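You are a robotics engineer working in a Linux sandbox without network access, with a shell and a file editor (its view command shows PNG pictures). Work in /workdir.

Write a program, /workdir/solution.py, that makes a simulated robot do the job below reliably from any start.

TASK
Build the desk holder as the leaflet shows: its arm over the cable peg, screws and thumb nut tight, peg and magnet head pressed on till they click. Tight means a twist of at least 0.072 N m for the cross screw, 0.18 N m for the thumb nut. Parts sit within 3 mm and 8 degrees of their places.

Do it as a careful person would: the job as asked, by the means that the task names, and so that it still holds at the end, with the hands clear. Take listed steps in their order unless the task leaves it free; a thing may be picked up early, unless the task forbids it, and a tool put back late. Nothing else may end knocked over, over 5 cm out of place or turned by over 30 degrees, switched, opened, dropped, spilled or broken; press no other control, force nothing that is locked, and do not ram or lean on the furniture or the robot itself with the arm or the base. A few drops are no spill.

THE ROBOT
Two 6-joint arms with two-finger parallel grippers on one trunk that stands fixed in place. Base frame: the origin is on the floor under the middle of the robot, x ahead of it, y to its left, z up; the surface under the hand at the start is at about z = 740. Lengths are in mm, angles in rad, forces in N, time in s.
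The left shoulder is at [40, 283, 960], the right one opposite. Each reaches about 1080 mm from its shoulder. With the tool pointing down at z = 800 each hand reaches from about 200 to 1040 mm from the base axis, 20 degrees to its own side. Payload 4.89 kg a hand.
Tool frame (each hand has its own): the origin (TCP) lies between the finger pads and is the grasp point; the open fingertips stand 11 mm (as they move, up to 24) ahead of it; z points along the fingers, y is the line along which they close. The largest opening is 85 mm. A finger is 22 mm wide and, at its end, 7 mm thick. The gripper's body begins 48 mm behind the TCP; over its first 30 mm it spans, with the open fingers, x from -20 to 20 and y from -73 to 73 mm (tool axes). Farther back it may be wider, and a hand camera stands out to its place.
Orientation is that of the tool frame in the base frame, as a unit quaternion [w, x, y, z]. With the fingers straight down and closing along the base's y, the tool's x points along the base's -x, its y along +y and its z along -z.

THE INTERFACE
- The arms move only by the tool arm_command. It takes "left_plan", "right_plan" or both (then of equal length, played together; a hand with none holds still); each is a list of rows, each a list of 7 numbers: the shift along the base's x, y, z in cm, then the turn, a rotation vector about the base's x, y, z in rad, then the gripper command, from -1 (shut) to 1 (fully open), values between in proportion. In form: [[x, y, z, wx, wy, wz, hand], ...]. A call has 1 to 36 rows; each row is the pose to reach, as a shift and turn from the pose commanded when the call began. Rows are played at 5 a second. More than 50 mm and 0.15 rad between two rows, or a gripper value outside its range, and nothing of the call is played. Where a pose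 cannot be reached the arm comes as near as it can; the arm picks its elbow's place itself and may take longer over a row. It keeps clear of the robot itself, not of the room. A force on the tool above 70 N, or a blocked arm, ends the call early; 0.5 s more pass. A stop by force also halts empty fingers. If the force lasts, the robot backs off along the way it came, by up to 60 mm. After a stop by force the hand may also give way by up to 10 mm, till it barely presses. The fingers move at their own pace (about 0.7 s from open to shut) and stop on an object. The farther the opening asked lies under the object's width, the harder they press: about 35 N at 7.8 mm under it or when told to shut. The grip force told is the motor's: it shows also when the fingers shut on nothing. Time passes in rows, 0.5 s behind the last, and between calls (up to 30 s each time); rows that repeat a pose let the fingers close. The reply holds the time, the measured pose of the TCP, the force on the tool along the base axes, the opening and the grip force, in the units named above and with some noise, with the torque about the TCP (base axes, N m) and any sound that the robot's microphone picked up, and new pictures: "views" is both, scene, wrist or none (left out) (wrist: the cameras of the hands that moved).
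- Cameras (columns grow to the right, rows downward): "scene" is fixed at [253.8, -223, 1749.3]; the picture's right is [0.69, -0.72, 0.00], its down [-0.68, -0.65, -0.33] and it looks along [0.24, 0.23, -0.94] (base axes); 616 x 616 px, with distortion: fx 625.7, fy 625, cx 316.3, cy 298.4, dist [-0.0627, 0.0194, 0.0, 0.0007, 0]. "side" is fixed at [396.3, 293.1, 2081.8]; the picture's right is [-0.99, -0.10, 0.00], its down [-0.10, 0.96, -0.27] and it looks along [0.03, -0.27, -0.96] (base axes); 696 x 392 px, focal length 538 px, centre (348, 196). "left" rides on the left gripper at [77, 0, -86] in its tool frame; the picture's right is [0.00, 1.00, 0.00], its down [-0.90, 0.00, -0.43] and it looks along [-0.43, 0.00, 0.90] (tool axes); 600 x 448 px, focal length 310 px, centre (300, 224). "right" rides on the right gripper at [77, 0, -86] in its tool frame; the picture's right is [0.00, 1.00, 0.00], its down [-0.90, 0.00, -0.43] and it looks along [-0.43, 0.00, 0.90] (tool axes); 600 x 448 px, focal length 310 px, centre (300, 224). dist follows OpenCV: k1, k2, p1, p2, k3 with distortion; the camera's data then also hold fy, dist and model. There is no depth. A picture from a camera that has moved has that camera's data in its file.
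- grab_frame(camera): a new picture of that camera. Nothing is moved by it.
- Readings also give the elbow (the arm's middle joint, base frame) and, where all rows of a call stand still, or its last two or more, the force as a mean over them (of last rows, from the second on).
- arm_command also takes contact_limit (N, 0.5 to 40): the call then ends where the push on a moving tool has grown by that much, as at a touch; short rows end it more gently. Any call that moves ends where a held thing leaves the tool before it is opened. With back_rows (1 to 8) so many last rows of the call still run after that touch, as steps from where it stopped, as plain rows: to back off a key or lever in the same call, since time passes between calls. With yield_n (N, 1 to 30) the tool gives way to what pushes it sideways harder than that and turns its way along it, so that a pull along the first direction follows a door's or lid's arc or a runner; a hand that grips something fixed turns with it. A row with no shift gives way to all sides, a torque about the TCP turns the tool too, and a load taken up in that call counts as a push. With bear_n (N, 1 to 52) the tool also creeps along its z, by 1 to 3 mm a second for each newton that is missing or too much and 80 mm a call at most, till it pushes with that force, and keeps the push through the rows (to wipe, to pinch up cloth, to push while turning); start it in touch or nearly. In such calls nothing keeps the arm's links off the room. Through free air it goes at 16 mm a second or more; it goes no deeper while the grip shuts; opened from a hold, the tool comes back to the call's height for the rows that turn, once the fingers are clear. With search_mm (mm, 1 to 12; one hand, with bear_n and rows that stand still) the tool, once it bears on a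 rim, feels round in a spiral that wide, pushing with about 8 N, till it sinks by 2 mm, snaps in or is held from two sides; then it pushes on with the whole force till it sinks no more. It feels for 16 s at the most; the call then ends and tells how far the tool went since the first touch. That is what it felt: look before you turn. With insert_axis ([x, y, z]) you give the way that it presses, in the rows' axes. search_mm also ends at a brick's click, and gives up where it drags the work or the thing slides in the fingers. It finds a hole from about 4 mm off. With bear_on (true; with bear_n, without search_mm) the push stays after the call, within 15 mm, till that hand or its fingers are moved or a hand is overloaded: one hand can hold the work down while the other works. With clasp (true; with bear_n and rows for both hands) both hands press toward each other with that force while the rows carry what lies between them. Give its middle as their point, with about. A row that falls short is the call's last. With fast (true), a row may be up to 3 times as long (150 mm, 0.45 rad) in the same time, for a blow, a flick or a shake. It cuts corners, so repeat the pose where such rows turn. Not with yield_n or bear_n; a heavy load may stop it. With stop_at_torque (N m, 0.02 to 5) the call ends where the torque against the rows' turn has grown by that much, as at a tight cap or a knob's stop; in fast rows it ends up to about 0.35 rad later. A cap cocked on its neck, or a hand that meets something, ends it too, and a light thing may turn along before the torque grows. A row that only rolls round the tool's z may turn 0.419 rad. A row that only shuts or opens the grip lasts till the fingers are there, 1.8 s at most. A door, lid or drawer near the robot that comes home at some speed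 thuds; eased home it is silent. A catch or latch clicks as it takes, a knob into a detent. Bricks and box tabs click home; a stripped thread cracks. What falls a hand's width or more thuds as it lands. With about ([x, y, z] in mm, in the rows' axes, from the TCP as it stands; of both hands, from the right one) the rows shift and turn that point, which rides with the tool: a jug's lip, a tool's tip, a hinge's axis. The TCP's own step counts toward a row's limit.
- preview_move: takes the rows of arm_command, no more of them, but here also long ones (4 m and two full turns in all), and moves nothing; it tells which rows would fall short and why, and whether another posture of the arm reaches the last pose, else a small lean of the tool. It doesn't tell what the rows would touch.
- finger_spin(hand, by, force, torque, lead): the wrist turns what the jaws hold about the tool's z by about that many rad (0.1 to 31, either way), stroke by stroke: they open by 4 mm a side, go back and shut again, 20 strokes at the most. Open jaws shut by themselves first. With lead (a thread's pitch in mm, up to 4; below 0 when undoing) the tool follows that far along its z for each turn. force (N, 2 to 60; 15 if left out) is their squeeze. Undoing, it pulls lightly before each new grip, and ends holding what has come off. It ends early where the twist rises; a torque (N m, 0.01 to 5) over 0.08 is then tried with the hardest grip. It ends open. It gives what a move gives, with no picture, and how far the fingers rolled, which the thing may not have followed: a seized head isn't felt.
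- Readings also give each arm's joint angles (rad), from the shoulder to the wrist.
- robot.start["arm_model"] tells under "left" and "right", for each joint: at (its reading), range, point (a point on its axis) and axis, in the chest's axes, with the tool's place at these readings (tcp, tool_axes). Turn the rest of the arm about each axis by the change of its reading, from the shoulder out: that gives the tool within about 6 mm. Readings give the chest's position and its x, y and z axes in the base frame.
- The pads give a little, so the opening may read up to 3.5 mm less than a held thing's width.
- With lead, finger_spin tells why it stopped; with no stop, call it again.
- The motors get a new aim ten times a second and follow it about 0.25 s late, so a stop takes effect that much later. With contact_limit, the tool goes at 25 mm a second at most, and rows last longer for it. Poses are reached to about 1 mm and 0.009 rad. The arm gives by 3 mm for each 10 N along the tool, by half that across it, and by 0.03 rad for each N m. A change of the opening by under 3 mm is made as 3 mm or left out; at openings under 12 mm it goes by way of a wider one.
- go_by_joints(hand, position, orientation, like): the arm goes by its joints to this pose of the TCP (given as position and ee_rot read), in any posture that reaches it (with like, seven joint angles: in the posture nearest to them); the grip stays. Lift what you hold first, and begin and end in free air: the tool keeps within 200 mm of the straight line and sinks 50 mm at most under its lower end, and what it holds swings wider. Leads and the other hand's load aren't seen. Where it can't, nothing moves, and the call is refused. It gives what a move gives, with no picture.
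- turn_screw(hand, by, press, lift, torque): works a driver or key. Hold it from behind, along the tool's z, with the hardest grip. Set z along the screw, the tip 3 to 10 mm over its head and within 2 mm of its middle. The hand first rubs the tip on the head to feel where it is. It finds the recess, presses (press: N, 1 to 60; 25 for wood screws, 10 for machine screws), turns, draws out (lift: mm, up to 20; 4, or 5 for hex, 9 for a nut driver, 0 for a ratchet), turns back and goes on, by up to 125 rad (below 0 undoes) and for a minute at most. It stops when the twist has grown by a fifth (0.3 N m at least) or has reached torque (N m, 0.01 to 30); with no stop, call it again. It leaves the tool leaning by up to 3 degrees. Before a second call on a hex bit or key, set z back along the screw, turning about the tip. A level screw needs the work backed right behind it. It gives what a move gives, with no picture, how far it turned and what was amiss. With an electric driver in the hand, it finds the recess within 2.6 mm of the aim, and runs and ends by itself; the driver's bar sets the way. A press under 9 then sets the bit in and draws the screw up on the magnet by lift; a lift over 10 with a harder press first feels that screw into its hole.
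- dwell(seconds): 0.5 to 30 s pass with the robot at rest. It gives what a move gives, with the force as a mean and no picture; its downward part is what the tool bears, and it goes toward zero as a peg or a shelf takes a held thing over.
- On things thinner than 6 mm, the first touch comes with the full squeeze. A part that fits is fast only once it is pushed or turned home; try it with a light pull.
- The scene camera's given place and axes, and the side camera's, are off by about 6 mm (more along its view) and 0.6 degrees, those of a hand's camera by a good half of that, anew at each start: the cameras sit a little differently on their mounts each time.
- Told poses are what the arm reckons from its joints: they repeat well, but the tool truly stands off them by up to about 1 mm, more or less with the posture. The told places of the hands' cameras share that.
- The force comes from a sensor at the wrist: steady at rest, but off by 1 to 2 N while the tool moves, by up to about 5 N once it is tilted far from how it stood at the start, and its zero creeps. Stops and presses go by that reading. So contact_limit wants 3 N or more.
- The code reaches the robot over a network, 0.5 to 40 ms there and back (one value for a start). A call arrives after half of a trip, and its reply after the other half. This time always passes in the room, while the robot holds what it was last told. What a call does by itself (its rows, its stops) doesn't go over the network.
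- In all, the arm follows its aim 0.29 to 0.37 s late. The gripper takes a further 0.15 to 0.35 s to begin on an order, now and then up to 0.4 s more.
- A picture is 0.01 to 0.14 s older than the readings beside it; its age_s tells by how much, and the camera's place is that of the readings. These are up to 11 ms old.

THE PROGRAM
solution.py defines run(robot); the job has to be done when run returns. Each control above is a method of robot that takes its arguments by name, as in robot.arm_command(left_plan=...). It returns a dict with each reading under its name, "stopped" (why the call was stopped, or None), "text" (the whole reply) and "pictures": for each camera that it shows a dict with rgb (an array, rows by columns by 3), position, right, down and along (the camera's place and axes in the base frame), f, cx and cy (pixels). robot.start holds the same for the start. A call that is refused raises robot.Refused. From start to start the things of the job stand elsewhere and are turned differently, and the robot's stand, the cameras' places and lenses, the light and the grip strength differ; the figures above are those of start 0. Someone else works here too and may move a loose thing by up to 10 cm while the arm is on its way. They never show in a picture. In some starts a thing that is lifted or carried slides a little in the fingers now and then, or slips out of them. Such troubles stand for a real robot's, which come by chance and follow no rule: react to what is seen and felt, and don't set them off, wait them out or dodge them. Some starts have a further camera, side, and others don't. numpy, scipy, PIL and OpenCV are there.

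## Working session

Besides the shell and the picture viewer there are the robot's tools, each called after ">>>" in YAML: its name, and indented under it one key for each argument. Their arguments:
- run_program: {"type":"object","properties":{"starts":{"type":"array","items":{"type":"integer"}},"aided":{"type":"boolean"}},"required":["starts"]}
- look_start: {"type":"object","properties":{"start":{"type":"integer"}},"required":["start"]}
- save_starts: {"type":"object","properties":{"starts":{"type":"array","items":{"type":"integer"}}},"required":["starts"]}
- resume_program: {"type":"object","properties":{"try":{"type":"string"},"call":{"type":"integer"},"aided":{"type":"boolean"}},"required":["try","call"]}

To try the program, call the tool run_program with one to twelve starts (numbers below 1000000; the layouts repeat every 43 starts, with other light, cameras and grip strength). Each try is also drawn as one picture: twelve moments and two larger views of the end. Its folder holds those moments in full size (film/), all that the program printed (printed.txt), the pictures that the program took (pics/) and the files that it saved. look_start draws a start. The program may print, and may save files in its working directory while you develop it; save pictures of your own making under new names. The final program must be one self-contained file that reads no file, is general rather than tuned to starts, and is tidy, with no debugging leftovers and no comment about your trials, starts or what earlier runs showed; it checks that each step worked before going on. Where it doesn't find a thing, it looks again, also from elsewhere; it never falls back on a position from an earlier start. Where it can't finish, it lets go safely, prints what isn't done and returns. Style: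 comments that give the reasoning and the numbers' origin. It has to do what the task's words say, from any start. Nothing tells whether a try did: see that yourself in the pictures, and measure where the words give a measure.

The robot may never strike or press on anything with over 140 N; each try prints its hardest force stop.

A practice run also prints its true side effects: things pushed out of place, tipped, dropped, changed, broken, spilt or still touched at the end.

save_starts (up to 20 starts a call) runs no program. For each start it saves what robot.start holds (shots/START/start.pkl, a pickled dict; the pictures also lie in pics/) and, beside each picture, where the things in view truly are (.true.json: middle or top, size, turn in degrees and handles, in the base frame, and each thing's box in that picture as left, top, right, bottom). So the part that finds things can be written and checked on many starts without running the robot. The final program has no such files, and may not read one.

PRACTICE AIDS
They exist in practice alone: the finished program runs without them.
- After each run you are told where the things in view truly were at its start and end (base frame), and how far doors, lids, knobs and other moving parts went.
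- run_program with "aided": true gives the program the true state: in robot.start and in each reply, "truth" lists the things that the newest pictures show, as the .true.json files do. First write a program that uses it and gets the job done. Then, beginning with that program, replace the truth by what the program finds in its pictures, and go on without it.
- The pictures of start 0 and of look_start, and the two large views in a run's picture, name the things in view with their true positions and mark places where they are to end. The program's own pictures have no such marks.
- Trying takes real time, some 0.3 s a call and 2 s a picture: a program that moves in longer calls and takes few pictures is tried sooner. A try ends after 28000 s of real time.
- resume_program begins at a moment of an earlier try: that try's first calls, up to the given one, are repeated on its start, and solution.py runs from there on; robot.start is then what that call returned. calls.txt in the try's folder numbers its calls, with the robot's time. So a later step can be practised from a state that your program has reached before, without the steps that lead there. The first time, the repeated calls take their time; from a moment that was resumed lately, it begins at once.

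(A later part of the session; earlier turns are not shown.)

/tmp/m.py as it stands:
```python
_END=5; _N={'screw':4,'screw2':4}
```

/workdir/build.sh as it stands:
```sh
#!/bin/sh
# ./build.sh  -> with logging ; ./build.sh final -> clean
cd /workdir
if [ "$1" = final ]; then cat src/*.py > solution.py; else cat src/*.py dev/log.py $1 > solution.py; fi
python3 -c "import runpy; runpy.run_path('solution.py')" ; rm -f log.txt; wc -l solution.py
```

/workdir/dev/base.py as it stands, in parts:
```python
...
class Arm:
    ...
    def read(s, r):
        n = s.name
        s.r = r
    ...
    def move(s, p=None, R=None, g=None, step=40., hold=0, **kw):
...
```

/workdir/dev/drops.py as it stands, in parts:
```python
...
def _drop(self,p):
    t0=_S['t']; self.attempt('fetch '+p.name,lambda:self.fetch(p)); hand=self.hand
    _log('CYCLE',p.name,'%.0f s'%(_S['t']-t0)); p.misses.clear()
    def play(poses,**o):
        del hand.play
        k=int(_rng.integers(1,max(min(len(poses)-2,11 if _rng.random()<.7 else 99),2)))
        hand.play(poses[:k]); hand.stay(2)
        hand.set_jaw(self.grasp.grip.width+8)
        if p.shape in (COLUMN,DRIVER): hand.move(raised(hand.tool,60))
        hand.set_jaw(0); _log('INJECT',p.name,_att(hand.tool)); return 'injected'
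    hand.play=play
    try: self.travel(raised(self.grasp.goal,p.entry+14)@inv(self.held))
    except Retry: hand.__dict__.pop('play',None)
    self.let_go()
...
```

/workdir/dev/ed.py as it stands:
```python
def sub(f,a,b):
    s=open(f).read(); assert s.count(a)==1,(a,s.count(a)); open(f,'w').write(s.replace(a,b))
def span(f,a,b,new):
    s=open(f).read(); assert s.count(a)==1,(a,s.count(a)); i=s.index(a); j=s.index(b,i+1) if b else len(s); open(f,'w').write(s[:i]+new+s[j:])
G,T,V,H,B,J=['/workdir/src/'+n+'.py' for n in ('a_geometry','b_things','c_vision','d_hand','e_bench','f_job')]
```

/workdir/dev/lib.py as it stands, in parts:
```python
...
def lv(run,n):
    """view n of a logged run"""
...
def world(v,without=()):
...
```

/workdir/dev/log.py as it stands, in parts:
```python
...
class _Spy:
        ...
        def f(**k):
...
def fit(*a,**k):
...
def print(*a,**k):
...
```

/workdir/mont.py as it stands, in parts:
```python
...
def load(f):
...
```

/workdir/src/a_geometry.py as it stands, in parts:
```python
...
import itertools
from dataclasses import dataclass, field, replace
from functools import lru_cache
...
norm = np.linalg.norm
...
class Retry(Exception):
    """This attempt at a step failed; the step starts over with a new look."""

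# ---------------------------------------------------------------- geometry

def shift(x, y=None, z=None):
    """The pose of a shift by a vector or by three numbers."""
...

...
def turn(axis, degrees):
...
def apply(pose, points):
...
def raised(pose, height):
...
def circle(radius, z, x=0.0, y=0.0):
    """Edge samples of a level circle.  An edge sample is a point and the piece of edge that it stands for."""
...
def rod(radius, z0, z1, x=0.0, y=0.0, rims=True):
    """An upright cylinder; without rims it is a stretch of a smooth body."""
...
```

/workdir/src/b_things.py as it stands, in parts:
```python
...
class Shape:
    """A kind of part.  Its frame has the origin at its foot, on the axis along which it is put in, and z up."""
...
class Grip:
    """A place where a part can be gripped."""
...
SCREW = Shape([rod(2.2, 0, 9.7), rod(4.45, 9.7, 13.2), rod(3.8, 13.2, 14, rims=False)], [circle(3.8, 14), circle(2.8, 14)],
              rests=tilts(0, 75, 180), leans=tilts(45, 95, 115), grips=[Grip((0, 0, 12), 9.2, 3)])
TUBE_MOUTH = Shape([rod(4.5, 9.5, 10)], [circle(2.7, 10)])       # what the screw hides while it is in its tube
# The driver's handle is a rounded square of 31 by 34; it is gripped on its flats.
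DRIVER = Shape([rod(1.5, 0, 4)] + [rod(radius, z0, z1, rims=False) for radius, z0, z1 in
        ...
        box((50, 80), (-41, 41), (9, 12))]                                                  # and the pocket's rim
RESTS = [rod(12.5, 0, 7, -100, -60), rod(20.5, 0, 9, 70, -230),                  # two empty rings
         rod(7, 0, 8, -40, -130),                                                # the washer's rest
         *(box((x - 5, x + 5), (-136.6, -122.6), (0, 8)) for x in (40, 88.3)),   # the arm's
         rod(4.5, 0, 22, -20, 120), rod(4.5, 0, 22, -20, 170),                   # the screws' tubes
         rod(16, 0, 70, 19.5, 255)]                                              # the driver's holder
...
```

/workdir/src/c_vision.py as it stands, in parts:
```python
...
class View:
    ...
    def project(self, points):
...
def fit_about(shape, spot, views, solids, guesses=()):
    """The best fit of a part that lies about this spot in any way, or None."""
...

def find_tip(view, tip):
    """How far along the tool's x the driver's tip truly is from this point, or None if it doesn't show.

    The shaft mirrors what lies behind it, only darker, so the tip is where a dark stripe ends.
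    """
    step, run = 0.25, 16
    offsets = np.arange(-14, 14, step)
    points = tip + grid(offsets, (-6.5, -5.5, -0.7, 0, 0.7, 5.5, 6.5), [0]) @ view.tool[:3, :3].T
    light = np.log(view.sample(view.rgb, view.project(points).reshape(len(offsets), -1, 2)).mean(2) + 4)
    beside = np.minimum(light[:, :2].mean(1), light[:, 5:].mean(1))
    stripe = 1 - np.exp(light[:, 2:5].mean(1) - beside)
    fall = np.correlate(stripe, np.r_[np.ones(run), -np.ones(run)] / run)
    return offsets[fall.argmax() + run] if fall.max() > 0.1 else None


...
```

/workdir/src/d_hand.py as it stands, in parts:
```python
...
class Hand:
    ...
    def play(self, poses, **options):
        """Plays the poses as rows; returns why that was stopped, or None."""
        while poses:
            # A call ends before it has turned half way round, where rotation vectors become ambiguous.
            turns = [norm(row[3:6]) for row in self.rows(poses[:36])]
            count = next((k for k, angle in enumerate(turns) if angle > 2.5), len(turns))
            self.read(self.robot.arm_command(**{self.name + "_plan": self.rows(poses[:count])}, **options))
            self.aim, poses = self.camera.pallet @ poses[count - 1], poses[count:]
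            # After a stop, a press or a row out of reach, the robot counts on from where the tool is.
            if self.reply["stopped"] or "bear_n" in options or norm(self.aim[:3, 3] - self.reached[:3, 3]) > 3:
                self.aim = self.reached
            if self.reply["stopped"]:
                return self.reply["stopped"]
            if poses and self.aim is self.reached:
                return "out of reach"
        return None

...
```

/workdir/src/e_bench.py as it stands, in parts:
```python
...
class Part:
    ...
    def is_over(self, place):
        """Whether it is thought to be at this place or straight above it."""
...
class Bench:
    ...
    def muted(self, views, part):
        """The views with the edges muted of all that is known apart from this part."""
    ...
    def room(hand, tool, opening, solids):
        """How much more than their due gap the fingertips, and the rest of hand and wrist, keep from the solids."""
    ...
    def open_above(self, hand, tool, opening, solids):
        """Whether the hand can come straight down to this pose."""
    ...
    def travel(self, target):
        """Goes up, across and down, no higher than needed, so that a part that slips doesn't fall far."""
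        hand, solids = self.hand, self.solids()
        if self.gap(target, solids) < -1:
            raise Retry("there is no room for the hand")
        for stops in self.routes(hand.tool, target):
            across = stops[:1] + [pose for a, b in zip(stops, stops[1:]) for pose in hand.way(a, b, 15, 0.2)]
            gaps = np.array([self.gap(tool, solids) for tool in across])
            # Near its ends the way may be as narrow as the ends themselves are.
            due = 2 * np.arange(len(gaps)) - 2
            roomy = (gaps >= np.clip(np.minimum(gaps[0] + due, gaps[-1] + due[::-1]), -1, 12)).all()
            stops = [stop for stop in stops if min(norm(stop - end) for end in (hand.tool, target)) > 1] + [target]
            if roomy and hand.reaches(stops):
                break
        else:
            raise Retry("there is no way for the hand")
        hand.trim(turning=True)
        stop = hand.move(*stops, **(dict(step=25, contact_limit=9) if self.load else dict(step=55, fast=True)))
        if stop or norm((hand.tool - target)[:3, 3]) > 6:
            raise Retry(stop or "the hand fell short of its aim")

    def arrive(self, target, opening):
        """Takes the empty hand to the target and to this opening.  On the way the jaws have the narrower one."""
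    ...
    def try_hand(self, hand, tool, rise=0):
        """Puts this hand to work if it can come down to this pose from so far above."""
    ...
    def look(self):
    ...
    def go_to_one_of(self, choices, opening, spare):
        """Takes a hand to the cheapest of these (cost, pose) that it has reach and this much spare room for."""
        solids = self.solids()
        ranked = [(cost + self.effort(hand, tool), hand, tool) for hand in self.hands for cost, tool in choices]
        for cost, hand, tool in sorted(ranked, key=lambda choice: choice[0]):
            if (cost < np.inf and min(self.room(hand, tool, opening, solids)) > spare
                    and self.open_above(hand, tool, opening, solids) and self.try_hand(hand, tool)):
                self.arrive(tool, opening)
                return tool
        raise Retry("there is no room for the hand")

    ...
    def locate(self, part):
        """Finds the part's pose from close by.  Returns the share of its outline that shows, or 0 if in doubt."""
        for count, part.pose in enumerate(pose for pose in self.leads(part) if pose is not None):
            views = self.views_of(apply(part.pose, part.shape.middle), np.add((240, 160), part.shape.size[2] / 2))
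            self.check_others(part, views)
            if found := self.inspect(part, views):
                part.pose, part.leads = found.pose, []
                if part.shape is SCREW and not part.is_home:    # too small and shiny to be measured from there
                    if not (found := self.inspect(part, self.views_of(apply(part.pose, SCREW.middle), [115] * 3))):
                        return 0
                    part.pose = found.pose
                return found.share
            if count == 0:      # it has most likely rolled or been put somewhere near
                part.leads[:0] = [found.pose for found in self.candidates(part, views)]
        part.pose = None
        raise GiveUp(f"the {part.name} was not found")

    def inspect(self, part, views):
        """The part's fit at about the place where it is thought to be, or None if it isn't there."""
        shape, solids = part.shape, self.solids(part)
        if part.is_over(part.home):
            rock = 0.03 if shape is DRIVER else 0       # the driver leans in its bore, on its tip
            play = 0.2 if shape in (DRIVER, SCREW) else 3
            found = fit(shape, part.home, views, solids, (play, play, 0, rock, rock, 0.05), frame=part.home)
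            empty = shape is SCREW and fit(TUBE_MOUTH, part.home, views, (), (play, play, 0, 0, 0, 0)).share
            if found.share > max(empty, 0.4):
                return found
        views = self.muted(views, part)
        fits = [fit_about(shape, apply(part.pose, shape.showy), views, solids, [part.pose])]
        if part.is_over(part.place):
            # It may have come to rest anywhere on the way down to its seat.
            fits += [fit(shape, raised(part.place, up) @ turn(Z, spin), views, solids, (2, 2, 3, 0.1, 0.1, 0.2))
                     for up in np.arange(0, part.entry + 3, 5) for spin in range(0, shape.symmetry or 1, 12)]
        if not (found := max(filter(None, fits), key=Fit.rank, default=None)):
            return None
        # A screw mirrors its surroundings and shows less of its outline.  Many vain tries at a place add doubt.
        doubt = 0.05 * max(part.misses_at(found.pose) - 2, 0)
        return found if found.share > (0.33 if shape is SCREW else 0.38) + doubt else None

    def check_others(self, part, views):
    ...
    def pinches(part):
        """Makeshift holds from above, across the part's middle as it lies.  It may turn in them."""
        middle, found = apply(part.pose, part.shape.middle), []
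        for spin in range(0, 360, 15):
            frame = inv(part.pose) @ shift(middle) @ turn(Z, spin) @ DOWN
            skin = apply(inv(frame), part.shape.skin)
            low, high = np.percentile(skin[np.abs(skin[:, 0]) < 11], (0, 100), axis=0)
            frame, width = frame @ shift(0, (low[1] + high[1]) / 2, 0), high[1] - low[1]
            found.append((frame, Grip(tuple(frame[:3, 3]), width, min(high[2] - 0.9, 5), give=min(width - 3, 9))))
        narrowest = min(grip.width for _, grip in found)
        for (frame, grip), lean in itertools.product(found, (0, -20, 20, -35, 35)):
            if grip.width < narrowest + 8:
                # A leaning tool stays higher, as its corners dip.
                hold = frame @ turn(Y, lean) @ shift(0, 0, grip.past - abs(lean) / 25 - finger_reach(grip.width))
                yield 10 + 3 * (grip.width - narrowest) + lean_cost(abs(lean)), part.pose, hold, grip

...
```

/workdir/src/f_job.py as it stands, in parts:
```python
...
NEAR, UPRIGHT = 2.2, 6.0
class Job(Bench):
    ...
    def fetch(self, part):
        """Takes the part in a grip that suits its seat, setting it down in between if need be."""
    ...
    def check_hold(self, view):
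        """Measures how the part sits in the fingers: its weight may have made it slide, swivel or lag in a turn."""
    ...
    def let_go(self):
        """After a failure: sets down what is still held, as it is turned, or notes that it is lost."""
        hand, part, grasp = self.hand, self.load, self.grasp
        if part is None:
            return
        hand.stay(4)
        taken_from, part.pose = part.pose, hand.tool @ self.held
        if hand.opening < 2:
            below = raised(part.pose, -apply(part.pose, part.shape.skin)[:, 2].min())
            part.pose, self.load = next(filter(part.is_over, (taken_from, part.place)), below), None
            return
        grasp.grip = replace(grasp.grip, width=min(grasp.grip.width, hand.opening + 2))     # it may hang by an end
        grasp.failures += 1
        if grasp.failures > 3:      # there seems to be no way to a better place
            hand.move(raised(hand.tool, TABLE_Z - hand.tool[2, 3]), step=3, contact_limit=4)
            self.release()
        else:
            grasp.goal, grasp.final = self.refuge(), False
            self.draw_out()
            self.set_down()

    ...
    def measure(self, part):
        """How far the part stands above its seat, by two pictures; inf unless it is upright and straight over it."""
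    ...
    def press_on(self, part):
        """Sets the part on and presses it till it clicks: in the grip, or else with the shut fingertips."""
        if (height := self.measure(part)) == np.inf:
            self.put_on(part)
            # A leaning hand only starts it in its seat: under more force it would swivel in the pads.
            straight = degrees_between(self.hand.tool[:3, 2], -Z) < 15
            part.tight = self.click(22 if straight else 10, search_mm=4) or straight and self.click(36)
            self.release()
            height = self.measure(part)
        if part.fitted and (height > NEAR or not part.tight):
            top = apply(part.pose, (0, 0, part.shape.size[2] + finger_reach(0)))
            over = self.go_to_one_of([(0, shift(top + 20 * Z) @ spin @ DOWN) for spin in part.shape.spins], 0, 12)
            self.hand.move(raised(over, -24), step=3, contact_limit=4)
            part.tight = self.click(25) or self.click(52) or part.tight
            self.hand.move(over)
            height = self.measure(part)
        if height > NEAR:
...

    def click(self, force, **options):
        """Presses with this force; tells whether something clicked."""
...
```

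```bash
cd /workdir; python3 - <<'E'
exec(open('/workdir/dev/ed.py').read())
sub(G,'''# ---------------------------------------------------------------- geometry''','''class NoWay(Retry):
    """The hand can't get to a pose; it hasn't moved."""


# ---------------------------------------------------------------- geometry''')
sub(G,"from dataclasses","from contextlib import suppress\nfrom dataclasses")
sub(B,'''            raise Retry("there is no room for the hand")
        for stops''','''            raise NoWay("there is no room for the hand")
        for stops''')
sub(B,'raise Retry("there is no way for the hand")','raise NoWay("there is no way for the hand")')
span(B,"            if (cost < np.inf and min(self.room(hand, tool, opening, solids)) > spare","        raise Retry(\"there is no room",'''            jaws = {opening, min(opening, hand.jaw)}
            if (cost < np.inf and all(min(self.room(hand, tool, jaw, solids)) > spare for jaw in jaws)
                    and self.open_above(hand, tool, opening, solids) and self.try_hand(hand, tool)):
                with suppress(NoWay):
                    self.arrive(tool, opening)
                    return tool
''')
sub(H,'''            if self.reply["stopped"] or "bear_n" in options or norm(self.aim[:3, 3] - self.reached[:3, 3]) > 3:
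''','''            short = "out of reach" in self.reply["text"] or norm((self.aim - self.reached)[:3, 3]) > 12
            if self.reply["stopped"] or "bear_n" in options or short:
''')
sub(H,"if poses and self.aim is self.reached:","if poses and short:")
sub(T,"grips=[Grip((0, 0, 12), 9.2, 3)])","\n              grips=[Grip((0, 0, 12), 9.2, 3), Grip((0, 0, 12), 9.2, 2, 25)])")
sub(T,"TUBE_MOUTH = Shape([rod(4.5, 9.5, 10)], [circle(2.7, 10)])       # what the screw hides while it is in its tube\n","")
sub(T,"RESTS = [rod(12.5","TUBES = (-20, 120, 22), (-20, 170, 22)      # the mouths of the tubes that the screws stand in\nMOUTH = Shape([rod(4.5, -0.5, 0)], [circle(2.7, 0)])\nRESTS = [rod(12.5")
sub(T,"rod(4.5, 0, 22, -20, 120), rod(4.5, 0, 22, -20, 170),                   # the screws' tubes","*(rod(4.5, 0, z, x, y) for x, y, z in TUBES),")
sub(V,"def find_tip(view, tip):",'''def bare_mouth(pose, views):
    """The share that shows of a tube's mouth which a screw with this pose would hide.  The two look alike."""
    return max((fit(MOUTH, shift(mouth), views, (), (0.2, 0.2, 0, 0, 0, 0)).share
                for mouth in TUBES if norm(apply(pose, SCREW.middle) - mouth) < 9), default=0)


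def find_tip(view, tip):''')
span(B,"            empty = shape is SCREW","                return found","            if found.share > max(0.4, bare_mouth(found.pose, views)):\n")
sub(B,"""        return found if found.share > (0.33 if shape is SCREW else 0.38) + doubt else None
""","""        least = max(0.33, bare_mouth(found.pose, views) - 0.25) if shape is SCREW else 0.38
        return found if found.share > least + doubt else None
""")
span(B,"        views = self.muted(views, part)\n        fits = [fit_about","        if not (found := max(filter",'''        muted = self.muted(views, part)
        fits = [fit_about(shape, apply(part.pose, shape.showy), muted, solids, [part.pose])]
        if part.is_over(part.place):
            # It may have come to rest anywhere on the way down to its seat.
            fits += [fit(shape, raised(part.place, up) @ turn(Z, spin), muted, solids, (2, 2, 3, 0.1, 0.1, 0.2))
                     for up in np.arange(0, part.entry + 3, 5) for spin in range(0, shape.symmetry or 1, 12)]
''')
sub(B,"give=min(width - 3, 9)","give=min(width - 3, 12)")
sub(J,"""        grasp.failures += 1
""","""        self.check_hold(self.look())
        part.pose = hand.tool @ self.held
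        grasp.failures += 1
""")
sub(J,"""or straight and self.click(36)
""","""or straight and self.click(36)
            self.hand.move(raised(self.hand.tool, 2))       # eases the push, or the fingers would flick it over
""")
E
cat > /tmp/t.py <<'E'
exec(open('/workdir/dev/lib.py').read())
import re
for R in sorted(glob.glob('runs/033_*')):
    out={0:[],1:[]}
    for m in re.finditer(r'inspect \[screw\].* v(\d+) true(.*)',open(R+'/log.txt').read()):
        n=int(m[1]); T=np.array([list(map(int,x)) for x in re.findall(r'\((-?\d+) (-?\d+) (-?\d+) t',m[2])])
        if len(T)<2: continue
        vs=[lv(R,n-1),lv(R,n)]
        for y in (120,170):
            if norm(vs[1].project((-20,y,19))-(300,170))>45 or norm(vs[0].eye-(-20,y,19))<200: continue
            h=shift(-20,y,12); f=fit(SCREW,h,vs,world(vs[0],[2,3]),(.2,.2,0,0,0,.05),frame=h)
            out[int(norm(T-(-20,y,22),axis=1).min()<7)].append('%d/%d'%(100*f.share,100*bare_mouth(h,vs)))
    print(R,'empty',*sorted(out[0]),'full',*sorted(out[1]))
E
python3 /tmp/t.py
```

```text
runs/033_start11 empty 32/80 37/84 40/81 full 65/41 66/52 67/40 68/51 69/63
runs/033_start13 empty 50/82 54/81 55/80 55/81 full 48/46 57/42 57/44
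runs/033_start32 empty 30/73 full 33/63 57/30 58/43 59/38 60/53 62/43
runs/033_start33 empty 32/76 34/80 39/77 42/81 43/81 full 63/38 65/42 65/48 67/44 67/49 67/50
runs/033_start34 empty 31/76 full 50/26 52/24 53/25 55/33 56/27
runs/033_start38 empty full 60/34
```

```bash
cd /workdir; python3 - <<'E'
exec(open('/workdir/dev/ed.py').read())
sub(B,"max(0.4, bare_mouth(found.pose, views))","max(0.4, bare_mouth(found.pose, views) - 0.12)")
sub(B,"bare_mouth(found.pose, views) - 0.25","bare_mouth(found.pose, views) - 0.32")
sub('dev/drops.py',"lambda:self.fetch(p)); hand=self.hand\n","lambda:self.measure(p)<NEAR or self.fetch(p)); hand=self.hand\n    if self.load is None: return\n")
E
echo "_END=99; _N={'cable peg':2,'column':1,'screw':2,'screw2':2,'magnet head':1,'washer':2,'arm':2,'thumb nut':1,'foot cover':1,'screwdriver':1}" > /tmp/m.py; ./build.sh "dev/drops.py /tmp/m.py"
```

```text
2095 solution.py
```

>>> run_program:
  starts: [38,54,57,44,45,48,49,51]
  aided: true

```text
start 38: the program ran to its end; ended at 2622 s after 1514 calls; force stops 0; side effects: none; picture: runs/034_start38/film.png
truly, at the start (base frame, mm): flanged column middle [427.0, 25.0, 815.0], turned 60.0 degrees; foot cover middle [342.0, 169.0, 759.0], turned 29.0 degrees; holder arm middle [560.0, -110.0, 773.0], turned -90.0 degrees; nylon washer middle [445.0, -110.0, 762.0], turned -90.0 degrees; thumb nut middle [612.0, -47.0, 759.0], turned 136.0 degrees; magnet head middle [364.0, -95.0, 761.0], turned -87.0 degrees; cable peg middle [572.0, 200.0, 764.0], turned -79.0 degrees; cross screwdriver middle [503.0, 278.0, 854.0], turned 81.0 degrees; red-sealed box middle [656.0, 483.0, 807.0], turned -90.0 degrees; blue-sealed box middle [714.0, 485.0, 807.0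], turned -90.0 degrees; orange-sealed box middle [772.0, 483.0, 807.0], turned -90.0 degrees; green-sealed box middle [598.0, 485.0, 807.0], turned -90.0 degrees; ribbed foam stand middle [685.0, 485.0, 757.0], turned -90.0 degrees; desk holder leaflet middle [810.0, -14.0, 873.0], turned -86.0 degrees; weighted base middle [525.0, 20.0, 758.0], turned -90.0 degrees; desk holder pallet middle [485.0, 20.0, 781.0], turned -90.0 degrees
truly, at the end (base frame, mm): flanged column middle [550.0, 20.0, 824.0], turned 90.0 degrees; foot cover middle [550.0, 19.0, 768.0], turned 91.0 degrees; holder arm middle [525.0, 20.0, 863.0], turned 89.0 degrees; nylon washer middle [551.0, 19.0, 878.0], turned -156.0 degrees; thumb nut middle [550.0, 20.0, 887.0], turned -15.0 degrees; magnet head middle [499.0, 21.0, 885.0], turned -130.0 degrees; green-sealed box middle [598.0, 485.0, 807.0], turned -90.0 degrees; red-sealed box middle [656.0, 483.0, 807.0], turned -90.0 degrees; export carton back bottom flap middle [596.0, 735.0, 751.0], turned to 0.0 degrees (shut 90.0, open 0.0); export carton right bottom flap middle [600.0, 705.0, 744.0], turned to -0.0 degrees (shut 90.0, open 0.0); blue-sealed box middle [714.0, 485.0, 807.0], turned -90.0 degrees; cross screwdriver middle [509.0, 276.0, 854.0], turned -42.0 degrees
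truly, parts that move: export carton back bottom flap turns from 90 (shut) to 0 (open) degrees: 0 at the start, 0 to 0 on the way, 0 at the end; export carton right bottom flap turns from 90 (shut) to 0 (open) degrees: -0 at the start, -0 to -0 on the way, -0 at the end
The desk holder is built.

start 54: the program ran to its end; ended at 1967 s after 1191 calls; force stops 0; side effects: desk cover on the floor; picture: runs/034_start54/film.png
truly, at the start (base frame, mm): flanged column middle [605.0, 246.0, 815.0], turned -45.0 degrees; foot cover middle [326.0, 305.0, 759.0], turned -91.0 degrees; holder arm middle [560.0, -60.0, 773.0], turned -90.0 degrees; nylon washer middle [445.0, -60.0, 762.0], turned -90.0 degrees; cross screw middle [465.0, 240.0, 771.0], turned -90.0 degrees; cross screw middle [465.0, 190.0, 771.0], turned -90.0 degrees; thumb nut middle [620.0, 95.0, 759.0], turned -21.0 degrees; magnet head middle [376.0, -222.0, 761.0], turned 28.0 degrees; cable peg middle [449.0, -18.0, 764.0], turned -156.0 degrees; cross screwdriver middle [503.0, 328.0, 854.0], turned 81.0 degrees; red-sealed box middle [656.0, 533.0, 807.0], turned -90.0 degrees; green-sealed box middle [598.0, 535.0, 807.0], turned -90.0 degrees; blue-sealed box middle [714.0, 535.0, 807.0], turned -90.0 degrees; orange-sealed box middle [772.0, 533.0, 807.0], turned -90.0 degrees; weighted base middle [525.0, 70.0, 758.0], turned -90.0 degrees; ribbed foam stand middle [685.0, 535.0, 757.0], turned -90.0 degrees
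truly, at the end (base frame, mm): flanged column middle [550.0, 70.0, 824.0], turned -91.0 degrees; foot cover middle [105.0, 290.0, 7.0], turned 175.0 degrees; holder arm middle [669.0, 26.0, 753.0], turned 176.0 degrees; nylon washer middle [479.0, -22.0, 754.0], turned -100.0 degrees; cross screw middle [550.0, 41.0, 763.0], turned 60.0 degrees; cross screw middle [550.0, 99.0, 763.0], turned 48.0 degrees; thumb nut middle [620.0, 96.0, 759.0], turned -9.0 degrees; magnet head middle [424.0, -164.0, 761.0], turned 43.0 degrees; cable peg middle [497.0, 70.0, 766.0], turned -115.0 degrees; green-sealed box middle [598.0, 535.0, 807.0], turned -90.0 degrees; red-sealed box middle [656.0, 533.0, 807.0], turned -90.0 degrees; cross screwdriver middle [505.0, 328.0, 854.0], turned 131.0 degrees; export carton right bottom flap middle [600.0, 755.0, 744.0], turned to -0.0 degrees (shut 90.0, open 0.0); blue-sealed box middle [714.0, 535.0, 807.0], turned -90.0 degrees; export carton back bottom flap middle [596.0, 785.0, 751.0], turned to 0.0 degrees (shut 90.0, open 0.0); ribbed foam stand middle [685.0, 535.0, 757.0], turned -90.0 degrees
truly, parts that move: export carton right bottom flap turns from 90 (shut) to 0 (open) degrees: -0 at the start, -0 to -0 on the way, -0 at the end; export carton back bottom flap turns from 90 (shut) to 0 (open) degrees: 0 at the start, 0 to 0 on the way, 0 at the end
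Stopped at sliding the foot cover on: the foot cover was not found.  Not done: sliding the foot cove

start 57: the program ran to its end; ended at 2092 s after 1258 calls; force stops 0; side effects: desk cover on the floor; picture: runs/034_start57/film.png
truly, at the start (base frame, mm): flanged column middle [380.0, -79.0, 815.0], turned 26.0 degrees; foot cover middle [384.0, 142.0, 759.0], turned -152.0 degrees; holder arm middle [610.0, -210.0, 773.0], turned -90.0 degrees; nylon washer middle [495.0, -210.0, 762.0], turned -90.0 degrees; cross screw middle [515.0, 90.0, 771.0], turned -90.0 degrees; cross screw middle [515.0, 40.0, 771.0], turned -90.0 degrees; thumb nut middle [439.0, -262.0, 759.0], turned -141.0 degrees; magnet head middle [564.0, -306.0, 761.0], turned -66.0 degrees; cable peg middle [412.0, -348.0, 764.0], turned 59.0 degrees; cross screwdriver middle [553.0, 179.0, 854.0], turned 81.0 degrees; weighted base middle [575.0, -80.0, 758.0], turned -90.0 degrees; desk holder pallet middle [535.0, -80.0, 781.0], turned -90.0 degrees; desk holder leaflet middle [831.0, -3.0, 873.0], turned -93.0 degrees; green-sealed box middle [648.0, 385.0, 807.0], turned -90.0 degrees; red-sealed box middle [706.0, 383.0, 807.0], turned -90.0 degrees; blue-sealed box middle [764.0, 385.0, 807.0], turned -90.0 degrees
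truly, at the end (base frame, mm): flanged column middle [600.0, -80.0, 824.0], turned -90.0 degrees; foot cover middle [428.0, 102.0, 7.0], turned 49.0 degrees; holder arm middle [709.0, -160.0, 747.0], turned -2.0 degrees; nylon washer middle [573.0, -153.0, 759.0], turned 128.0 degrees; cross screw middle [600.0, -109.0, 763.0], turned -65.0 degrees; cross screw middle [600.0, -51.0, 763.0], turned -167.0 degrees; thumb nut middle [450.0, -226.0, 759.0], turned 119.0 degrees; magnet head middle [580.0, -251.0, 761.0], turned -26.0 degrees; cable peg middle [547.0, -80.0, 766.0], turned 81.0 degrees; export carton back bottom flap middle [646.0, 635.0, 751.0], turned to 0.0 degrees (shut 90.0, open 0.0); green-sealed box middle [648.0, 385.0, 807.0], turned -90.0 degrees
truly, parts that move: export carton back bottom flap turns from 90 (shut) to 0 (open) degrees: 0 at the start, 0 to 0 on the way, 0 at the end; export carton front bottom flap turns from 90 (shut) to 0 (open) degrees: 0 at the start, 0 to 0 on the way, 0 at the end; export carton right bottom flap turns from 90 (shut) to 0 (open) degrees: -0 at the start, -0 to -0 on the way, -0 at the end
Stopped at sliding the foot cover on: the foot cover was not found.  Not done: sliding the foot cove

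start 44: the program ran to its end; ended at 2536 s after 1449 calls; force stops 0; side effects: none; picture: runs/034_start44/film.png
truly, at the start (base frame, mm): flanged column middle [463.0, 187.0, 815.0], turned 180.0 degrees; foot cover middle [318.0, -3.0, 759.0], turned 156.0 degrees; holder arm middle [510.0, -160.0, 773.0], turned -90.0 degrees; nylon washer middle [395.0, -160.0, 762.0], turned -90.0 degrees; cross screw middle [415.0, 140.0, 771.0], turned -90.0 degrees; cross screw middle [415.0, 90.0, 771.0], turned -90.0 degrees; thumb nut middle [338.0, -248.0, 759.0], turned -107.0 degrees; magnet head middle [520.0, -323.0, 761.0], turned 34.0 degrees; cable peg middle [475.0, 52.0, 764.0], turned -130.0 degrees; cross screwdriver middle [453.0, 228.0, 854.0], turned 81.0 degrees; desk holder leaflet middle [731.0, -81.0, 873.0], turned -92.0 degrees; green-sealed box middle [548.0, 435.0, 807.0], turned -90.0 degrees; weighted base middle [475.0, -30.0, 758.0], turned -90.0 degrees; red-sealed box middle [606.0, 433.0, 807.0], turned -90.0 degrees; desk holder pallet middle [435.0, -30.0, 781.0], turned -90.0 degrees; blue-sealed box middle [664.0, 435.0, 807.0], turned -90.0 degrees
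truly, at the end (base frame, mm): flanged column middle [500.0, -30.0, 824.0], turned 90.0 degrees; foot cover middle [323.0, -5.0, 759.0], turned 156.0 degrees; holder arm middle [605.0, -67.0, 751.0], turned -35.0 degrees; nylon washer middle [526.0, -117.0, 754.0], turned -69.0 degrees; thumb nut middle [367.0, -208.0, 759.0], turned -120.0 degrees; magnet head middle [510.0, -298.0, 761.0], turned 19.0 degrees; cable peg middle [447.0, -30.0, 766.0], turned -37.0 degrees; export carton back bottom flap middle [546.0, 685.0, 751.0], turned to 0.0 degrees (shut 90.0, open 0.0); green-sealed box middle [548.0, 435.0, 807.0], turned -90.0 degrees; export carton right bottom flap middle [550.0, 655.0, 744.0], turned to -0.0 degrees (shut 90.0, open 0.0); red-sealed box middle [606.0, 433.0, 807.0], turned -90.0 degrees; export carton back wall middle [660.0, 685.0, 751.0], turned to 178.0 degrees (shut 90.0, open 0.0); blue-sealed box middle [664.0, 435.0, 807.0], turned -90.0 degrees; export carton front bottom flap middle [546.0, 835.0, 742.0], turned to 0.0 degrees (shut 90.0, open 0.0); export carton left bottom flap middle [550.0, 865.0, 748.0], turned to 0.0 degrees (shut 90.0, open 0.0)
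truly, parts that move: export carton back wall turns from 90 (shut) to 0 (open) degrees: 178 at the start, 178 to 178 on the way, 178 at the end; export carton back bottom flap turns from 90 (shut) to 0 (open) degrees: 0 at the start, 0 to 0 on the way, 0 at the end; export carton right bottom flap turns from 90 (shut) to 0 (open) degrees: -0 at the start, -0 to -0 on the way, -0 at the end; export carton front bottom flap turns from 90 (shut) to 0 (open) degrees: 0 at the start, 0 to 0 on the way, 0 at the end; export carton left bottom flap turns from 90 (shut) to 0 (open) degrees: 0 at the start, 0 to 0 on the way, 0 at the end
Stopped at tightening the screws: it failed each time.  Not done: tightening the screws, sliding the

start 45: the program ran to its end; ended at 2518 s after 1513 calls; force stops 0; side effects: none; picture: runs/034_start45/film.png
truly, at the start (base frame, mm): flanged column middle [398.0, 180.0, 815.0], turned 49.0 degrees; foot cover middle [371.0, 19.0, 759.0], turned 67.0 degrees; holder arm middle [560.0, -160.0, 773.0], turned -90.0 degrees; nylon washer middle [445.0, -160.0, 762.0], turned -90.0 degrees; cross screw middle [465.0, 90.0, 771.0], turned -90.0 degrees; thumb nut middle [402.0, -221.0, 759.0], turned 121.0 degrees; magnet head middle [509.0, -224.0, 761.0], turned -30.0 degrees; cable peg middle [477.0, 176.0, 764.0], turned 14.0 degrees; cross screwdriver middle [503.0, 228.0, 854.0], turned 81.0 degrees; desk holder leaflet middle [791.0, -103.0, 873.0], turned -81.0 degrees; red-sealed box middle [656.0, 433.0, 807.0], turned -90.0 degrees; blue-sealed box middle [714.0, 435.0, 807.0], turned -90.0 degrees; green-sealed box middle [598.0, 435.0, 807.0], turned -90.0 degrees; orange-sealed box middle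 [772.0, 433.0, 807.0], turned -90.0 degrees; weighted base middle [525.0, -30.0, 758.0], turned -90.0 degrees; ribbed foam stand middle [685.0, 435.0, 757.0], turned -90.0 degrees
truly, at the end (base frame, mm): flanged column middle [550.0, -30.0, 824.0], turned -90.0 degrees; foot cover middle [400.0, 44.0, 759.0], turned 46.0 degrees; holder arm middle [607.0, -168.0, 769.0], turned -128.0 degrees; nylon washer middle [427.0, -177.0, 754.0], turned -13.0 degrees; cross screw middle [550.0, -59.0, 763.0], turned 133.0 degrees; thumb nut middle [402.0, -221.0, 759.0], turned 137.0 degrees; magnet head middle [474.0, -179.0, 761.0], turned -132.0 degrees; cable peg middle [497.0, -30.0, 767.0], turned 1.0 degrees; green-sealed box middle [598.0, 436.0, 807.0], turned -90.0 degrees; red-sealed box middle [656.0, 433.0, 807.0], turned -90.0 degrees
truly, parts that move: export carton back bottom flap turns from 90 (shut) to 0 (open) degrees: 0 at the start, 0 to 0 on the way, 0 at the end; export carton right bottom flap turns from 90 (shut) to 0 (open) degrees: -0 at the start, -0 to -0 on the way, -0 at the end; export carton front bottom flap turns from 90 (shut) to 0 (open) degrees: 0 at the start, 0 to 0 on the way, 0 at the end; export carton back wall turns from 90 (shut) to 0 (open) degrees: 178 at the start, 178 to 178 on the way, 178 at the end
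Stopped at tightening the screws: the screwdriver was not found.  Not done: tightening the screws, s

start 48: the program ran to its end; ended at 2292 s after 1281 calls; force stops 0; side effects: none; picture: runs/034_start48/film.png
truly, at the start (base frame, mm): flanged column middle [613.0, 139.0, 815.0], turned -75.0 degrees; foot cover middle [395.0, 287.0, 759.0], turned -107.0 degrees; holder arm middle [560.0, -60.0, 773.0], turned -90.0 degrees; nylon washer middle [445.0, -60.0, 762.0], turned -90.0 degrees; cross screw middle [465.0, 240.0, 771.0], turned -90.0 degrees; cross screw middle [465.0, 190.0, 771.0], turned -90.0 degrees; thumb nut middle [421.0, 167.0, 759.0], turned 110.0 degrees; magnet head middle [405.0, 89.0, 761.0], turned 83.0 degrees; cable peg middle [346.0, -73.0, 764.0], turned -36.0 degrees; cross screwdriver middle [503.0, 328.0, 854.0], turned 81.0 degrees; weighted base middle [525.0, 70.0, 758.0], turned -90.0 degrees; desk holder pallet middle [485.0, 70.0, 781.0], turned -90.0 degrees; desk holder leaflet middle [786.0, 115.0, 873.0], turned -98.0 degrees; green-sealed box middle [598.0, 535.0, 807.0], turned -90.0 degrees; red-sealed box middle [656.0, 533.0, 807.0], turned -90.0 degrees; blue-sealed box middle [714.0, 535.0, 807.0], turned -90.0 degrees
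truly, at the end (base frame, mm): flanged column middle [550.0, 70.0, 824.0], turned -90.0 degrees; foot cover middle [549.0, 70.0, 768.0], turned -90.0 degrees; holder arm middle [524.0, 70.0, 879.0], turned -90.0 degrees; nylon washer middle [550.0, 69.0, 878.0], turned 83.0 degrees; thumb nut middle [550.0, 70.0, 887.0], turned 102.0 degrees; magnet head middle [498.0, 70.0, 892.0], turned 79.0 degrees; cable peg middle [497.0, 70.0, 766.0], turned -39.0 degrees; green-sealed box middle [598.0, 535.0, 807.0], turned -90.0 degrees; red-sealed box middle [656.0, 533.0, 807.0], turned -90.0 degrees; cross screwdriver middle [505.0, 331.0, 854.0], turned 111.0 degrees; export carton right bottom flap middle [600.0, 755.0, 744.0], turned to -0.0 degrees (shut 90.0, open 0.0); blue-sealed box middle [714.0, 535.0, 807.0], turned -90.0 degrees; export carton back bottom flap middle [596.0, 785.0, 751.0], turned to 0.0 degrees (shut 90.0, open 0.0); ribbed foam stand middle [685.0, 535.0, 757.0], turned -90.0 degrees
truly, parts that move: export carton right bottom flap turns from 90 (shut) to 0 (open) degrees: -0 at the start, -0 to -0 on the way, -0 at the end; export carton back bottom flap turns from 90 (shut) to 0 (open) degrees: 0 at the start, 0 to 0 on the way, 0 at the end
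The desk holder is built.

start 49: the program ran to its end; ended at 1555 s after 1124 calls; force stops 0; side effects: none; picture: runs/034_start49/film.png
truly, at the start (base frame, mm): flanged column middle [666.0, 211.0, 815.0], turned -5.0 degrees; foot cover middle [470.0, 73.0, 759.0], turned 86.0 degrees; holder arm middle [660.0, -110.0, 773.0], turned -90.0 degrees; nylon washer middle [545.0, -110.0, 762.0], turned -90.0 degrees; cross screw middle [565.0, 190.0, 771.0], turned -90.0 degrees; cross screw middle [565.0, 140.0, 771.0], turned -90.0 degrees; thumb nut middle [678.0, -185.0, 759.0], turned 36.0 degrees; magnet head middle [729.0, -277.0, 761.0], turned 49.0 degrees; cable peg middle [612.0, -278.0, 764.0], turned 137.0 degrees; cross screwdriver middle [603.0, 278.0, 854.0], turned 81.0 degrees; green-sealed box middle [698.0, 485.0, 807.0], turned -90.0 degrees; red-sealed box middle [756.0, 483.0, 807.0], turned -90.0 degrees; desk holder leaflet middle [903.0, 95.0, 873.0], turned -91.0 degrees; blue-sealed box middle [814.0, 485.0, 807.0], turned -90.0 degrees; orange-sealed box middle [872.0, 483.0, 807.0], turned -90.0 degrees; weighted base middle [625.0, 20.0, 758.0], turned -90.0 degrees
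truly, at the end (base frame, mm): flanged column middle [650.0, 21.0, 824.0], turned -90.0 degrees; foot cover middle [470.0, 64.0, 759.0], turned 86.0 degrees; holder arm middle [731.0, -9.0, 765.0], turned -145.0 degrees; nylon washer middle [571.0, -69.0, 754.0], turned -146.0 degrees; cross screw middle [650.0, -9.0, 767.0], turned -75.0 degrees; cross screw middle [650.0, 49.0, 767.0], turned -15.0 degrees; thumb nut middle [672.0, -140.0, 759.0], turned 53.0 degrees; magnet head middle [705.0, -235.0, 761.0], turned 50.0 degrees; cable peg middle [597.0, 20.0, 766.0], turned 151.0 degrees; green-sealed box middle [698.0, 485.0, 807.0], turned -90.0 degrees
truly, parts that move: export carton back bottom flap turns from 90 (shut) to 0 (open) degrees: 0 at the start, 0 to 0 on the way, 0 at the end
Stopped at tightening the screws: the screwdriver was not found.  Not done: tightening the screws, s

start 51: the program ran to its end; ended at 2925 s after 1690 calls; force stops 0; side effects: none; picture: runs/034_start51/film.png
truly, at the start (base frame, mm): flanged column middle [533.0, 267.0, 815.0], turned 122.0 degrees; foot cover middle [516.0, 184.0, 759.0], turned 162.0 degrees; holder arm middle [510.0, -60.0, 773.0], turned -90.0 degrees; nylon washer middle [395.0, -60.0, 762.0], turned -90.0 degrees; cross screw middle [415.0, 240.0, 771.0], turned -90.0 degrees; cross screw middle [415.0, 190.0, 771.0], turned -90.0 degrees; thumb nut middle [382.0, -3.0, 759.0], turned 31.0 degrees; magnet head middle [376.0, -235.0, 761.0], turned -136.0 degrees; cable peg middle [495.0, -95.0, 764.0], turned 96.0 degrees; cross screwdriver middle [453.0, 328.0, 854.0], turned 81.0 degrees; red-sealed box middle [606.0, 533.0, 807.0], turned -90.0 degrees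; blue-sealed box middle [664.0, 535.0, 807.0], turned -90.0 degrees; orange-sealed box middle [722.0, 533.0, 807.0], turned -90.0 degrees; green-sealed box middle [548.0, 535.0, 807.0], turned -90.0 degrees; ribbed foam stand middle [635.0, 535.0, 757.0], turned -90.0 degrees; desk holder leaflet middle [729.0, -4.0, 873.0], turned -93.0 degrees
truly, at the end (base frame, mm): flanged column middle [500.0, 70.0, 824.0], turned -90.0 degrees; foot cover middle [500.0, 69.0, 768.0], turned 90.0 degrees; holder arm middle [475.0, 69.0, 879.0], turned -90.0 degrees; nylon washer middle [500.0, 69.0, 878.0], turned 7.0 degrees; cross screw middle [500.0, 41.0, 763.0], turned 0.0 degrees; thumb nut middle [500.0, 70.0, 887.0], turned -84.0 degrees; magnet head middle [448.0, 70.0, 892.0], turned -112.0 degrees; cable peg middle [447.0, 70.0, 766.0], turned 153.0 degrees; green-sealed box middle [548.0, 535.0, 807.0], turned -90.0 degrees; red-sealed box middle [606.0, 533.0, 807.0], turned -90.0 degrees; blue-sealed box middle [664.0, 535.0, 807.0], turned -90.0 degrees; cross screwdriver middle [461.0, 325.0, 854.0], turned 9.0 degrees; export carton right bottom flap middle [550.0, 755.0, 744.0], turned to -0.0 degrees (shut 90.0, open 0.0); export carton back bottom flap middle [546.0, 785.0, 751.0], turned to 0.0 degrees (shut 90.0, open 0.0); ribbed foam stand middle [635.0, 535.0, 757.0], turned -90.0 degrees; orange-sealed box middle [722.0, 533.0, 807.0], turned -90.0 degrees
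truly, parts that move: export carton right wall turns from 90 (shut) to 0 (open) degrees: 2 at the start, 2 to 2 on the way, 2 at the end; export carton right bottom flap turns from 90 (shut) to 0 (open) degrees: -0 at the start, -0 to -0 on the way, -0 at the end; export carton back bottom flap turns from 90 (shut) to 0 (open) degrees: 0 at the start, 0 to 0 on the way, 0 at the end
The desk holder is built.
```

```bash
cd /workdir; for p in "arm" "foot cover" "screwdriver"; do echo "=========== $p"; python3 dev/cyc.py 'runs/034_*' "$p" | cut -c1-520; done
```

```text
=========== arm
## runs/034_start38
952: v112(87,-66,18 t86 s.43 e23.4) [0>0 w12.9 a0.0] <force on tool changed by as > - v117(103,-43,21 t70 s.48 e15.6 T110) [0>0 w17.9 a0.0] w10.0 L-1.6 v121(-20,-210,11 t90 s.62 e15.8) <there is no way to grip arm> v123(-37,-210,12 t90 s.56 e0.6) [0>0 w10.1 a-0.0] w10.0 L-0.1 v127(-22,-229,12 t90 s.53 e1.1) <there is no way to grip arm> v129(-8,-209,13 t0 s.54 e0.3) [0>0 w24.0 a-0.0 F] w24.0 OK
1217: w26.8 OK
## runs/034_start44
1005: v106(93,-114,17 t39 s.55 e1.7) [0>0 w22.2 a0.0] MISS0.0 v109(93,-112,13 t1 s.64 e1.2) [1>0 w24.0 a-0.0 F] w24.0 OK
1070: w25.9 OK
## runs/034_start45
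952: - v106(90,-113,18 t38 s.59 e1.0) [0>0 w22.0 a-0.0] MISS0.0 v109(91,-111,14 t0 s.64 e0.6) [0>0 w24.0 a-0.0 F] w24.0 OK
1031: w25.9 OK
## runs/034_start48
630: - v75(117,-6,20 t10 s.63 e1.0) [4>6 w24.0 a-0.0 F] w24.2 OK
679: w27.7 OK
## runs/034_start49
1015: - v113(139,-28,16 t6 s.68 e0.9) [6>0 w24.0 a-0.0 F] w23.9 OK
1066: w26.9 OK
## runs/034_start51
1206: - v130(114,-111,17 t24 s.58 e0.5) [0>0 w22.5 a-0.0] MISS0.0 v133(115,-108,13 t0 s.62 e1.2) [0>0 w24.0 a-0.0 F] w23.9 OK
1278: w27.9 OK
## runs/034_start54
894: - v97(153,-176,19 t28 s.43 e16.6 T153) [21>12 w24.0 a-0.0 F] w23.9 OK
974: w27.6 OK
## runs/034_start57
954: - v118(157,-106,16 t27 s.58 e15.6 T153) [13>18 w20.0 a0.0 F] w21.2 OK
1100: w27.3 OK
=========== foot cover
## runs/034_start38
1295: w29.1 OK
## runs/034_start44
1201: <screwdriver has shifted in f> L6.1 <screwdriver slipped> L-1.6 w30.1 OK
## runs/034_start45
1118: w29.2 OK
## runs/034_start48
762: w29.2 OK
## runs/034_start49
1146: w29.2 OK
## runs/034_start51
1364: w29.3 OK
## runs/034_start54
1043: w29.3 OK
## runs/034_start57
1187: w29.2 OK
=========== screwdriver
## runs/034_start38
1334: - v148(46,-7,25 t91 s.49 e4.0 T25) [36>55 w30.5 a0.0] w34.0 L2.6 v153(22,254,102 t2 s.70 e3.6 T88) [2>0 w30.5 a0.0 F] w34.0 L53.7 v162(21,257,102 t1 s.71 e3.8 T87) w34.8 L0.5 w24.0 L0.7 w22.0 L0.1 w28.1 L6.0 w55.2 L-1.1
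## runs/034_start44
1354: - v139(94,24,20 t85 s.53 e5.0 T66) [30>55 w30.5 a0.0] w29.4 L0.9 v144(21,253,102 t1 s.76 e3.7 T86) [1>0 w30.5 a0.0 F] w29.4 <screwdriver has shifted in f> L51.0 - v162(-16,345,0 t85 s.64 e2.7 T24) [0>0 w25.4 a0.0] w27.5 <there is no room for hand> <there is no room for hand> <there is no room for hand> <there is no room for hand> v170(-16,346,0 t85 s.65 e3.8 T23) [0>0 w25.4 a0.0] w27.5 <there is no room for hand> <there is no room for hand> <there is no room for hand> <there is no room for hand> v178(-16,346,
## runs/034_start45
1156: - v136(-54,151,12 t85 s.55 e2.8 T22) [0>0 w25.6 a0.0] w27.3 L0.1 v141(-59,210,12 t85 s.55 e3.8 T22) [40>45 w30.5 a0.0] w33.5 L3.8 v146(18,255,102 t1 s.73 e3.5 T85) [1>0 w30.5 a0.0 F] w33.5 L-1.9 - v161(0,328,8 t79 s.59 e2.3 T113) <screwdriver is not in its ho> v163(2,329,8 t79 s.59 e3.0 T113) [44>35 w30.5 a-8.5] w34.0 L-1.4 - STOP
## runs/034_start48
804: - v90(-62,96,28 t99 s.60 e4.5) [35>65 w30.5 a-0.0] w30.0 L71.2 L71.3 L62.3 L71.4 L62.4 L55.2 L66.0 <screwdriver would not go in> L71.2 L71.2 L71.2 L55.2 L3.3 v108(22,254,102 t2 s.70 e4.5 T86) [2>0 w30.5 a0.0 F] w29.2 L-1.1 v118(21,257,102 t1 s.72 e4.9 T88) <foot cover is no longer wher> w34.7 L0.6 w24.2 L5.9 L0.5 MISS0.0 w20.3 L-0.2 w27.7 L6.1 w55.8 L5.6
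## runs/034_start49
1191: - STOP
## runs/034_start51
1419: - v152(-70,226,12 t85 s.53 e4.5 T173) [0>0 w25.6 a0.0] w27.2 L0.3 v157(-60,230,12 t85 s.61 e4.4 T173) [50>35 w30.5 a0.0] w33.6 L-2.0 - v164(38,169,12 t85 s.54 e2.7 T0) [20>65 w30.5 a-5.0] w33.2 L3.4 v169(20,254,102 t0 s.64 e4.4 T87) [0>0 w30.5 a0.0 F] w33.6 L-0.6 v180(22,255,102 t2 s.62 e3.7 T88) w34.8 L0.1 w23.9 L-0.4 w20.3 L0.1 w27.6 L-0.1 w27.6 L5.9 w55.7 L5.8
## runs/034_start54
1088: - v116(-84,198,12 t85 s.55 e2.9 T115) [40>45 w30.5 a0.0] w33.6 L1.6 v121(17,256,102 t1 s.77 e3.8 T88) [1>0 w30.5 a0.0 F] w33.6 L0.3 v130(22,254,102 t2 s.72 e4.7 T85) STOP
## runs/034_start57
1234: v135(18,257,102 t2 s.77 e3.8 T88) [1>0 w30.5 a0.0 F] w29.2 L1.2 v144(22,254,102 t2 s.78 e4.1 T86) STOP
```

```bash
cd /workdir; grep -h -A3 "INJECT \(foot\|screwdr\)" runs/034_start*/log.txt | grep -v "====\|preview" | cut -c1-150
```

```text
 1295 INJECT foot cover [-107 165 177 lean 9 -14 spin 36]
 1304 inspect [screwdriver] -> mid(18.4 254.9 102.0 t0.6 y-0.0) s0.72 v138 true(18 259 104 t87)
--
 1334 INJECT screwdriver [54 74 327 lean -0 0 spin 0]
 1344 inspect [screwdriver] -> None v142 true(47 -6 29 t25)
 1344 candidates [screwdriver] -> [fit(96.8 79.9 14.1 t85.0 y-119.4) s0.41 m95] v142
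--
 1201 INJECT foot cover [-79 10 70 lean 10 23 spin -24]
 1213 inspect [screwdriver] -> mid(18.3 254.9 102.0 t0.7 y0.0) s0.77 v122 true(18 258 102 t87)
--
 1354 INJECT screwdriver [48 121 326 lean -0 0 spin 0]
 1363 inspect [screwdriver] -> None v137 true(90 24 22 t66)
 1363 candidates [screwdriver] -> [fit(84.8 125.8 10.8 t85.0 y-84.6) s0.48 m210] v137
--
 1118 INJECT foot cover [-98 90 206 lean -17 7 spin -113]
 1128 inspect [screwdriver] -> mid(18.2 254.9 102.0 t0.7 y0.0) s0.73 v118 true(18 259 102 t87)
--
 1156 INJECT screwdriver [21 232 327 lean 0 -1 spin 0]
 1166 inspect [screwdriver] -> None v122 true(-53 152 15 t22)
 1166 candidates [screwdriver] -> [fit(21.5 235.3 25.3 t89.0 y-136.8) s0.60 m159] v122
--
  762 INJECT foot cover [-103 175 156 lean 17 -5 spin 73]
  775 inspect [screwdriver] -> mid(18.3 255.1 102.0 t0.7 y0.0) s0.74 v84 true(18 259 102 t87)
--
  804 INJECT screwdriver [45 120 327 lean 0 -0 spin -0]
  814 inspect [screwdriver] -> None v88 true(-62 99 29 t80)
  814 candidates [screwdriver] -> [fit(38.2 116.0 39.8 t96.8 y10.4) s0.61 m217 fit(-251.4 33.1 -10.4 t76.5 y19.4) s0.31 m32] v88
--
 1146 INJECT foot cover [-118 9 112 lean 18 -1 spin 86]
 1156 inspect [screwdriver] -> mid(18.6 254.9 102.0 t0.5 y-0.0) s0.78 v122 true(18 258 102 t87)
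--
 1191 INJECT screwdriver [65 30 326 lean 0 -0 spin 0]
 1200 inspect [screwdriver] -> None v126 true(46 49 120 t95)
 1200 candidates [screwdriver] -> [fit(219.0 -67.3 -8.4 t85.0 y95.1) s0.29 m63 fit(218.9 -85.3 -8.4 t85.0 y95.1) s0.27 m50] v126
--
 1364 INJECT foot cover [41 112 192 lean -4 -16 spin -11]
 1388 candidates [foot cover] -> [fit(67.2 115.7 0.0 t0.0 y-0.3) s0.77 m869] v146
--
 1419 INJECT screwdriver [31 187 327 lean 0 -0 spin -0]
 1431 inspect [screwdriver] -> None v150 true(-70 226 8 t173)
 1431 candidates [screwdriver] -> [fit(27.8 198.0 3.6 t85.0 y163.7) s0.52 m358] v150
--
 1043 INJECT foot cover [-160 192 69 lean 18 -0 spin 90]
 1053 inspect [screwdriver] -> mid(18.5 255.0 102.0 t0.6 y-0.0) s0.73 v106 true(18 259 103 t87)
--
 1088 INJECT screwdriver [27 209 327 lean -0 -0 spin -0]
 1110 candidates [foot cover] -> [] v114
 1110 survey [] -> None (292.7 155.5 118.2 t27.0 y-5.0)
--
 1187 INJECT foot cover [-190 201 176 lean 9 -16 spin 28]
 1207 candidates [foot cover] -> [] v131
--
 1234 INJECT screwdriver [17 254 327 lean 0 -1 spin 0]
 1243 inspect [screwdriver] -> mid(18.2 257.3 102.0 t1.5 y0.0) s0.77 v135 true(19 261 102 t88)
 1243 plan [screwdriver] -> plan right pick[17 259 176 lean -1 -1 spin -0] put[65 29 198 lean 0 0 spin -0] open44 grip[  0   0 172]/20.0 w30.5 a0.0 fi
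```

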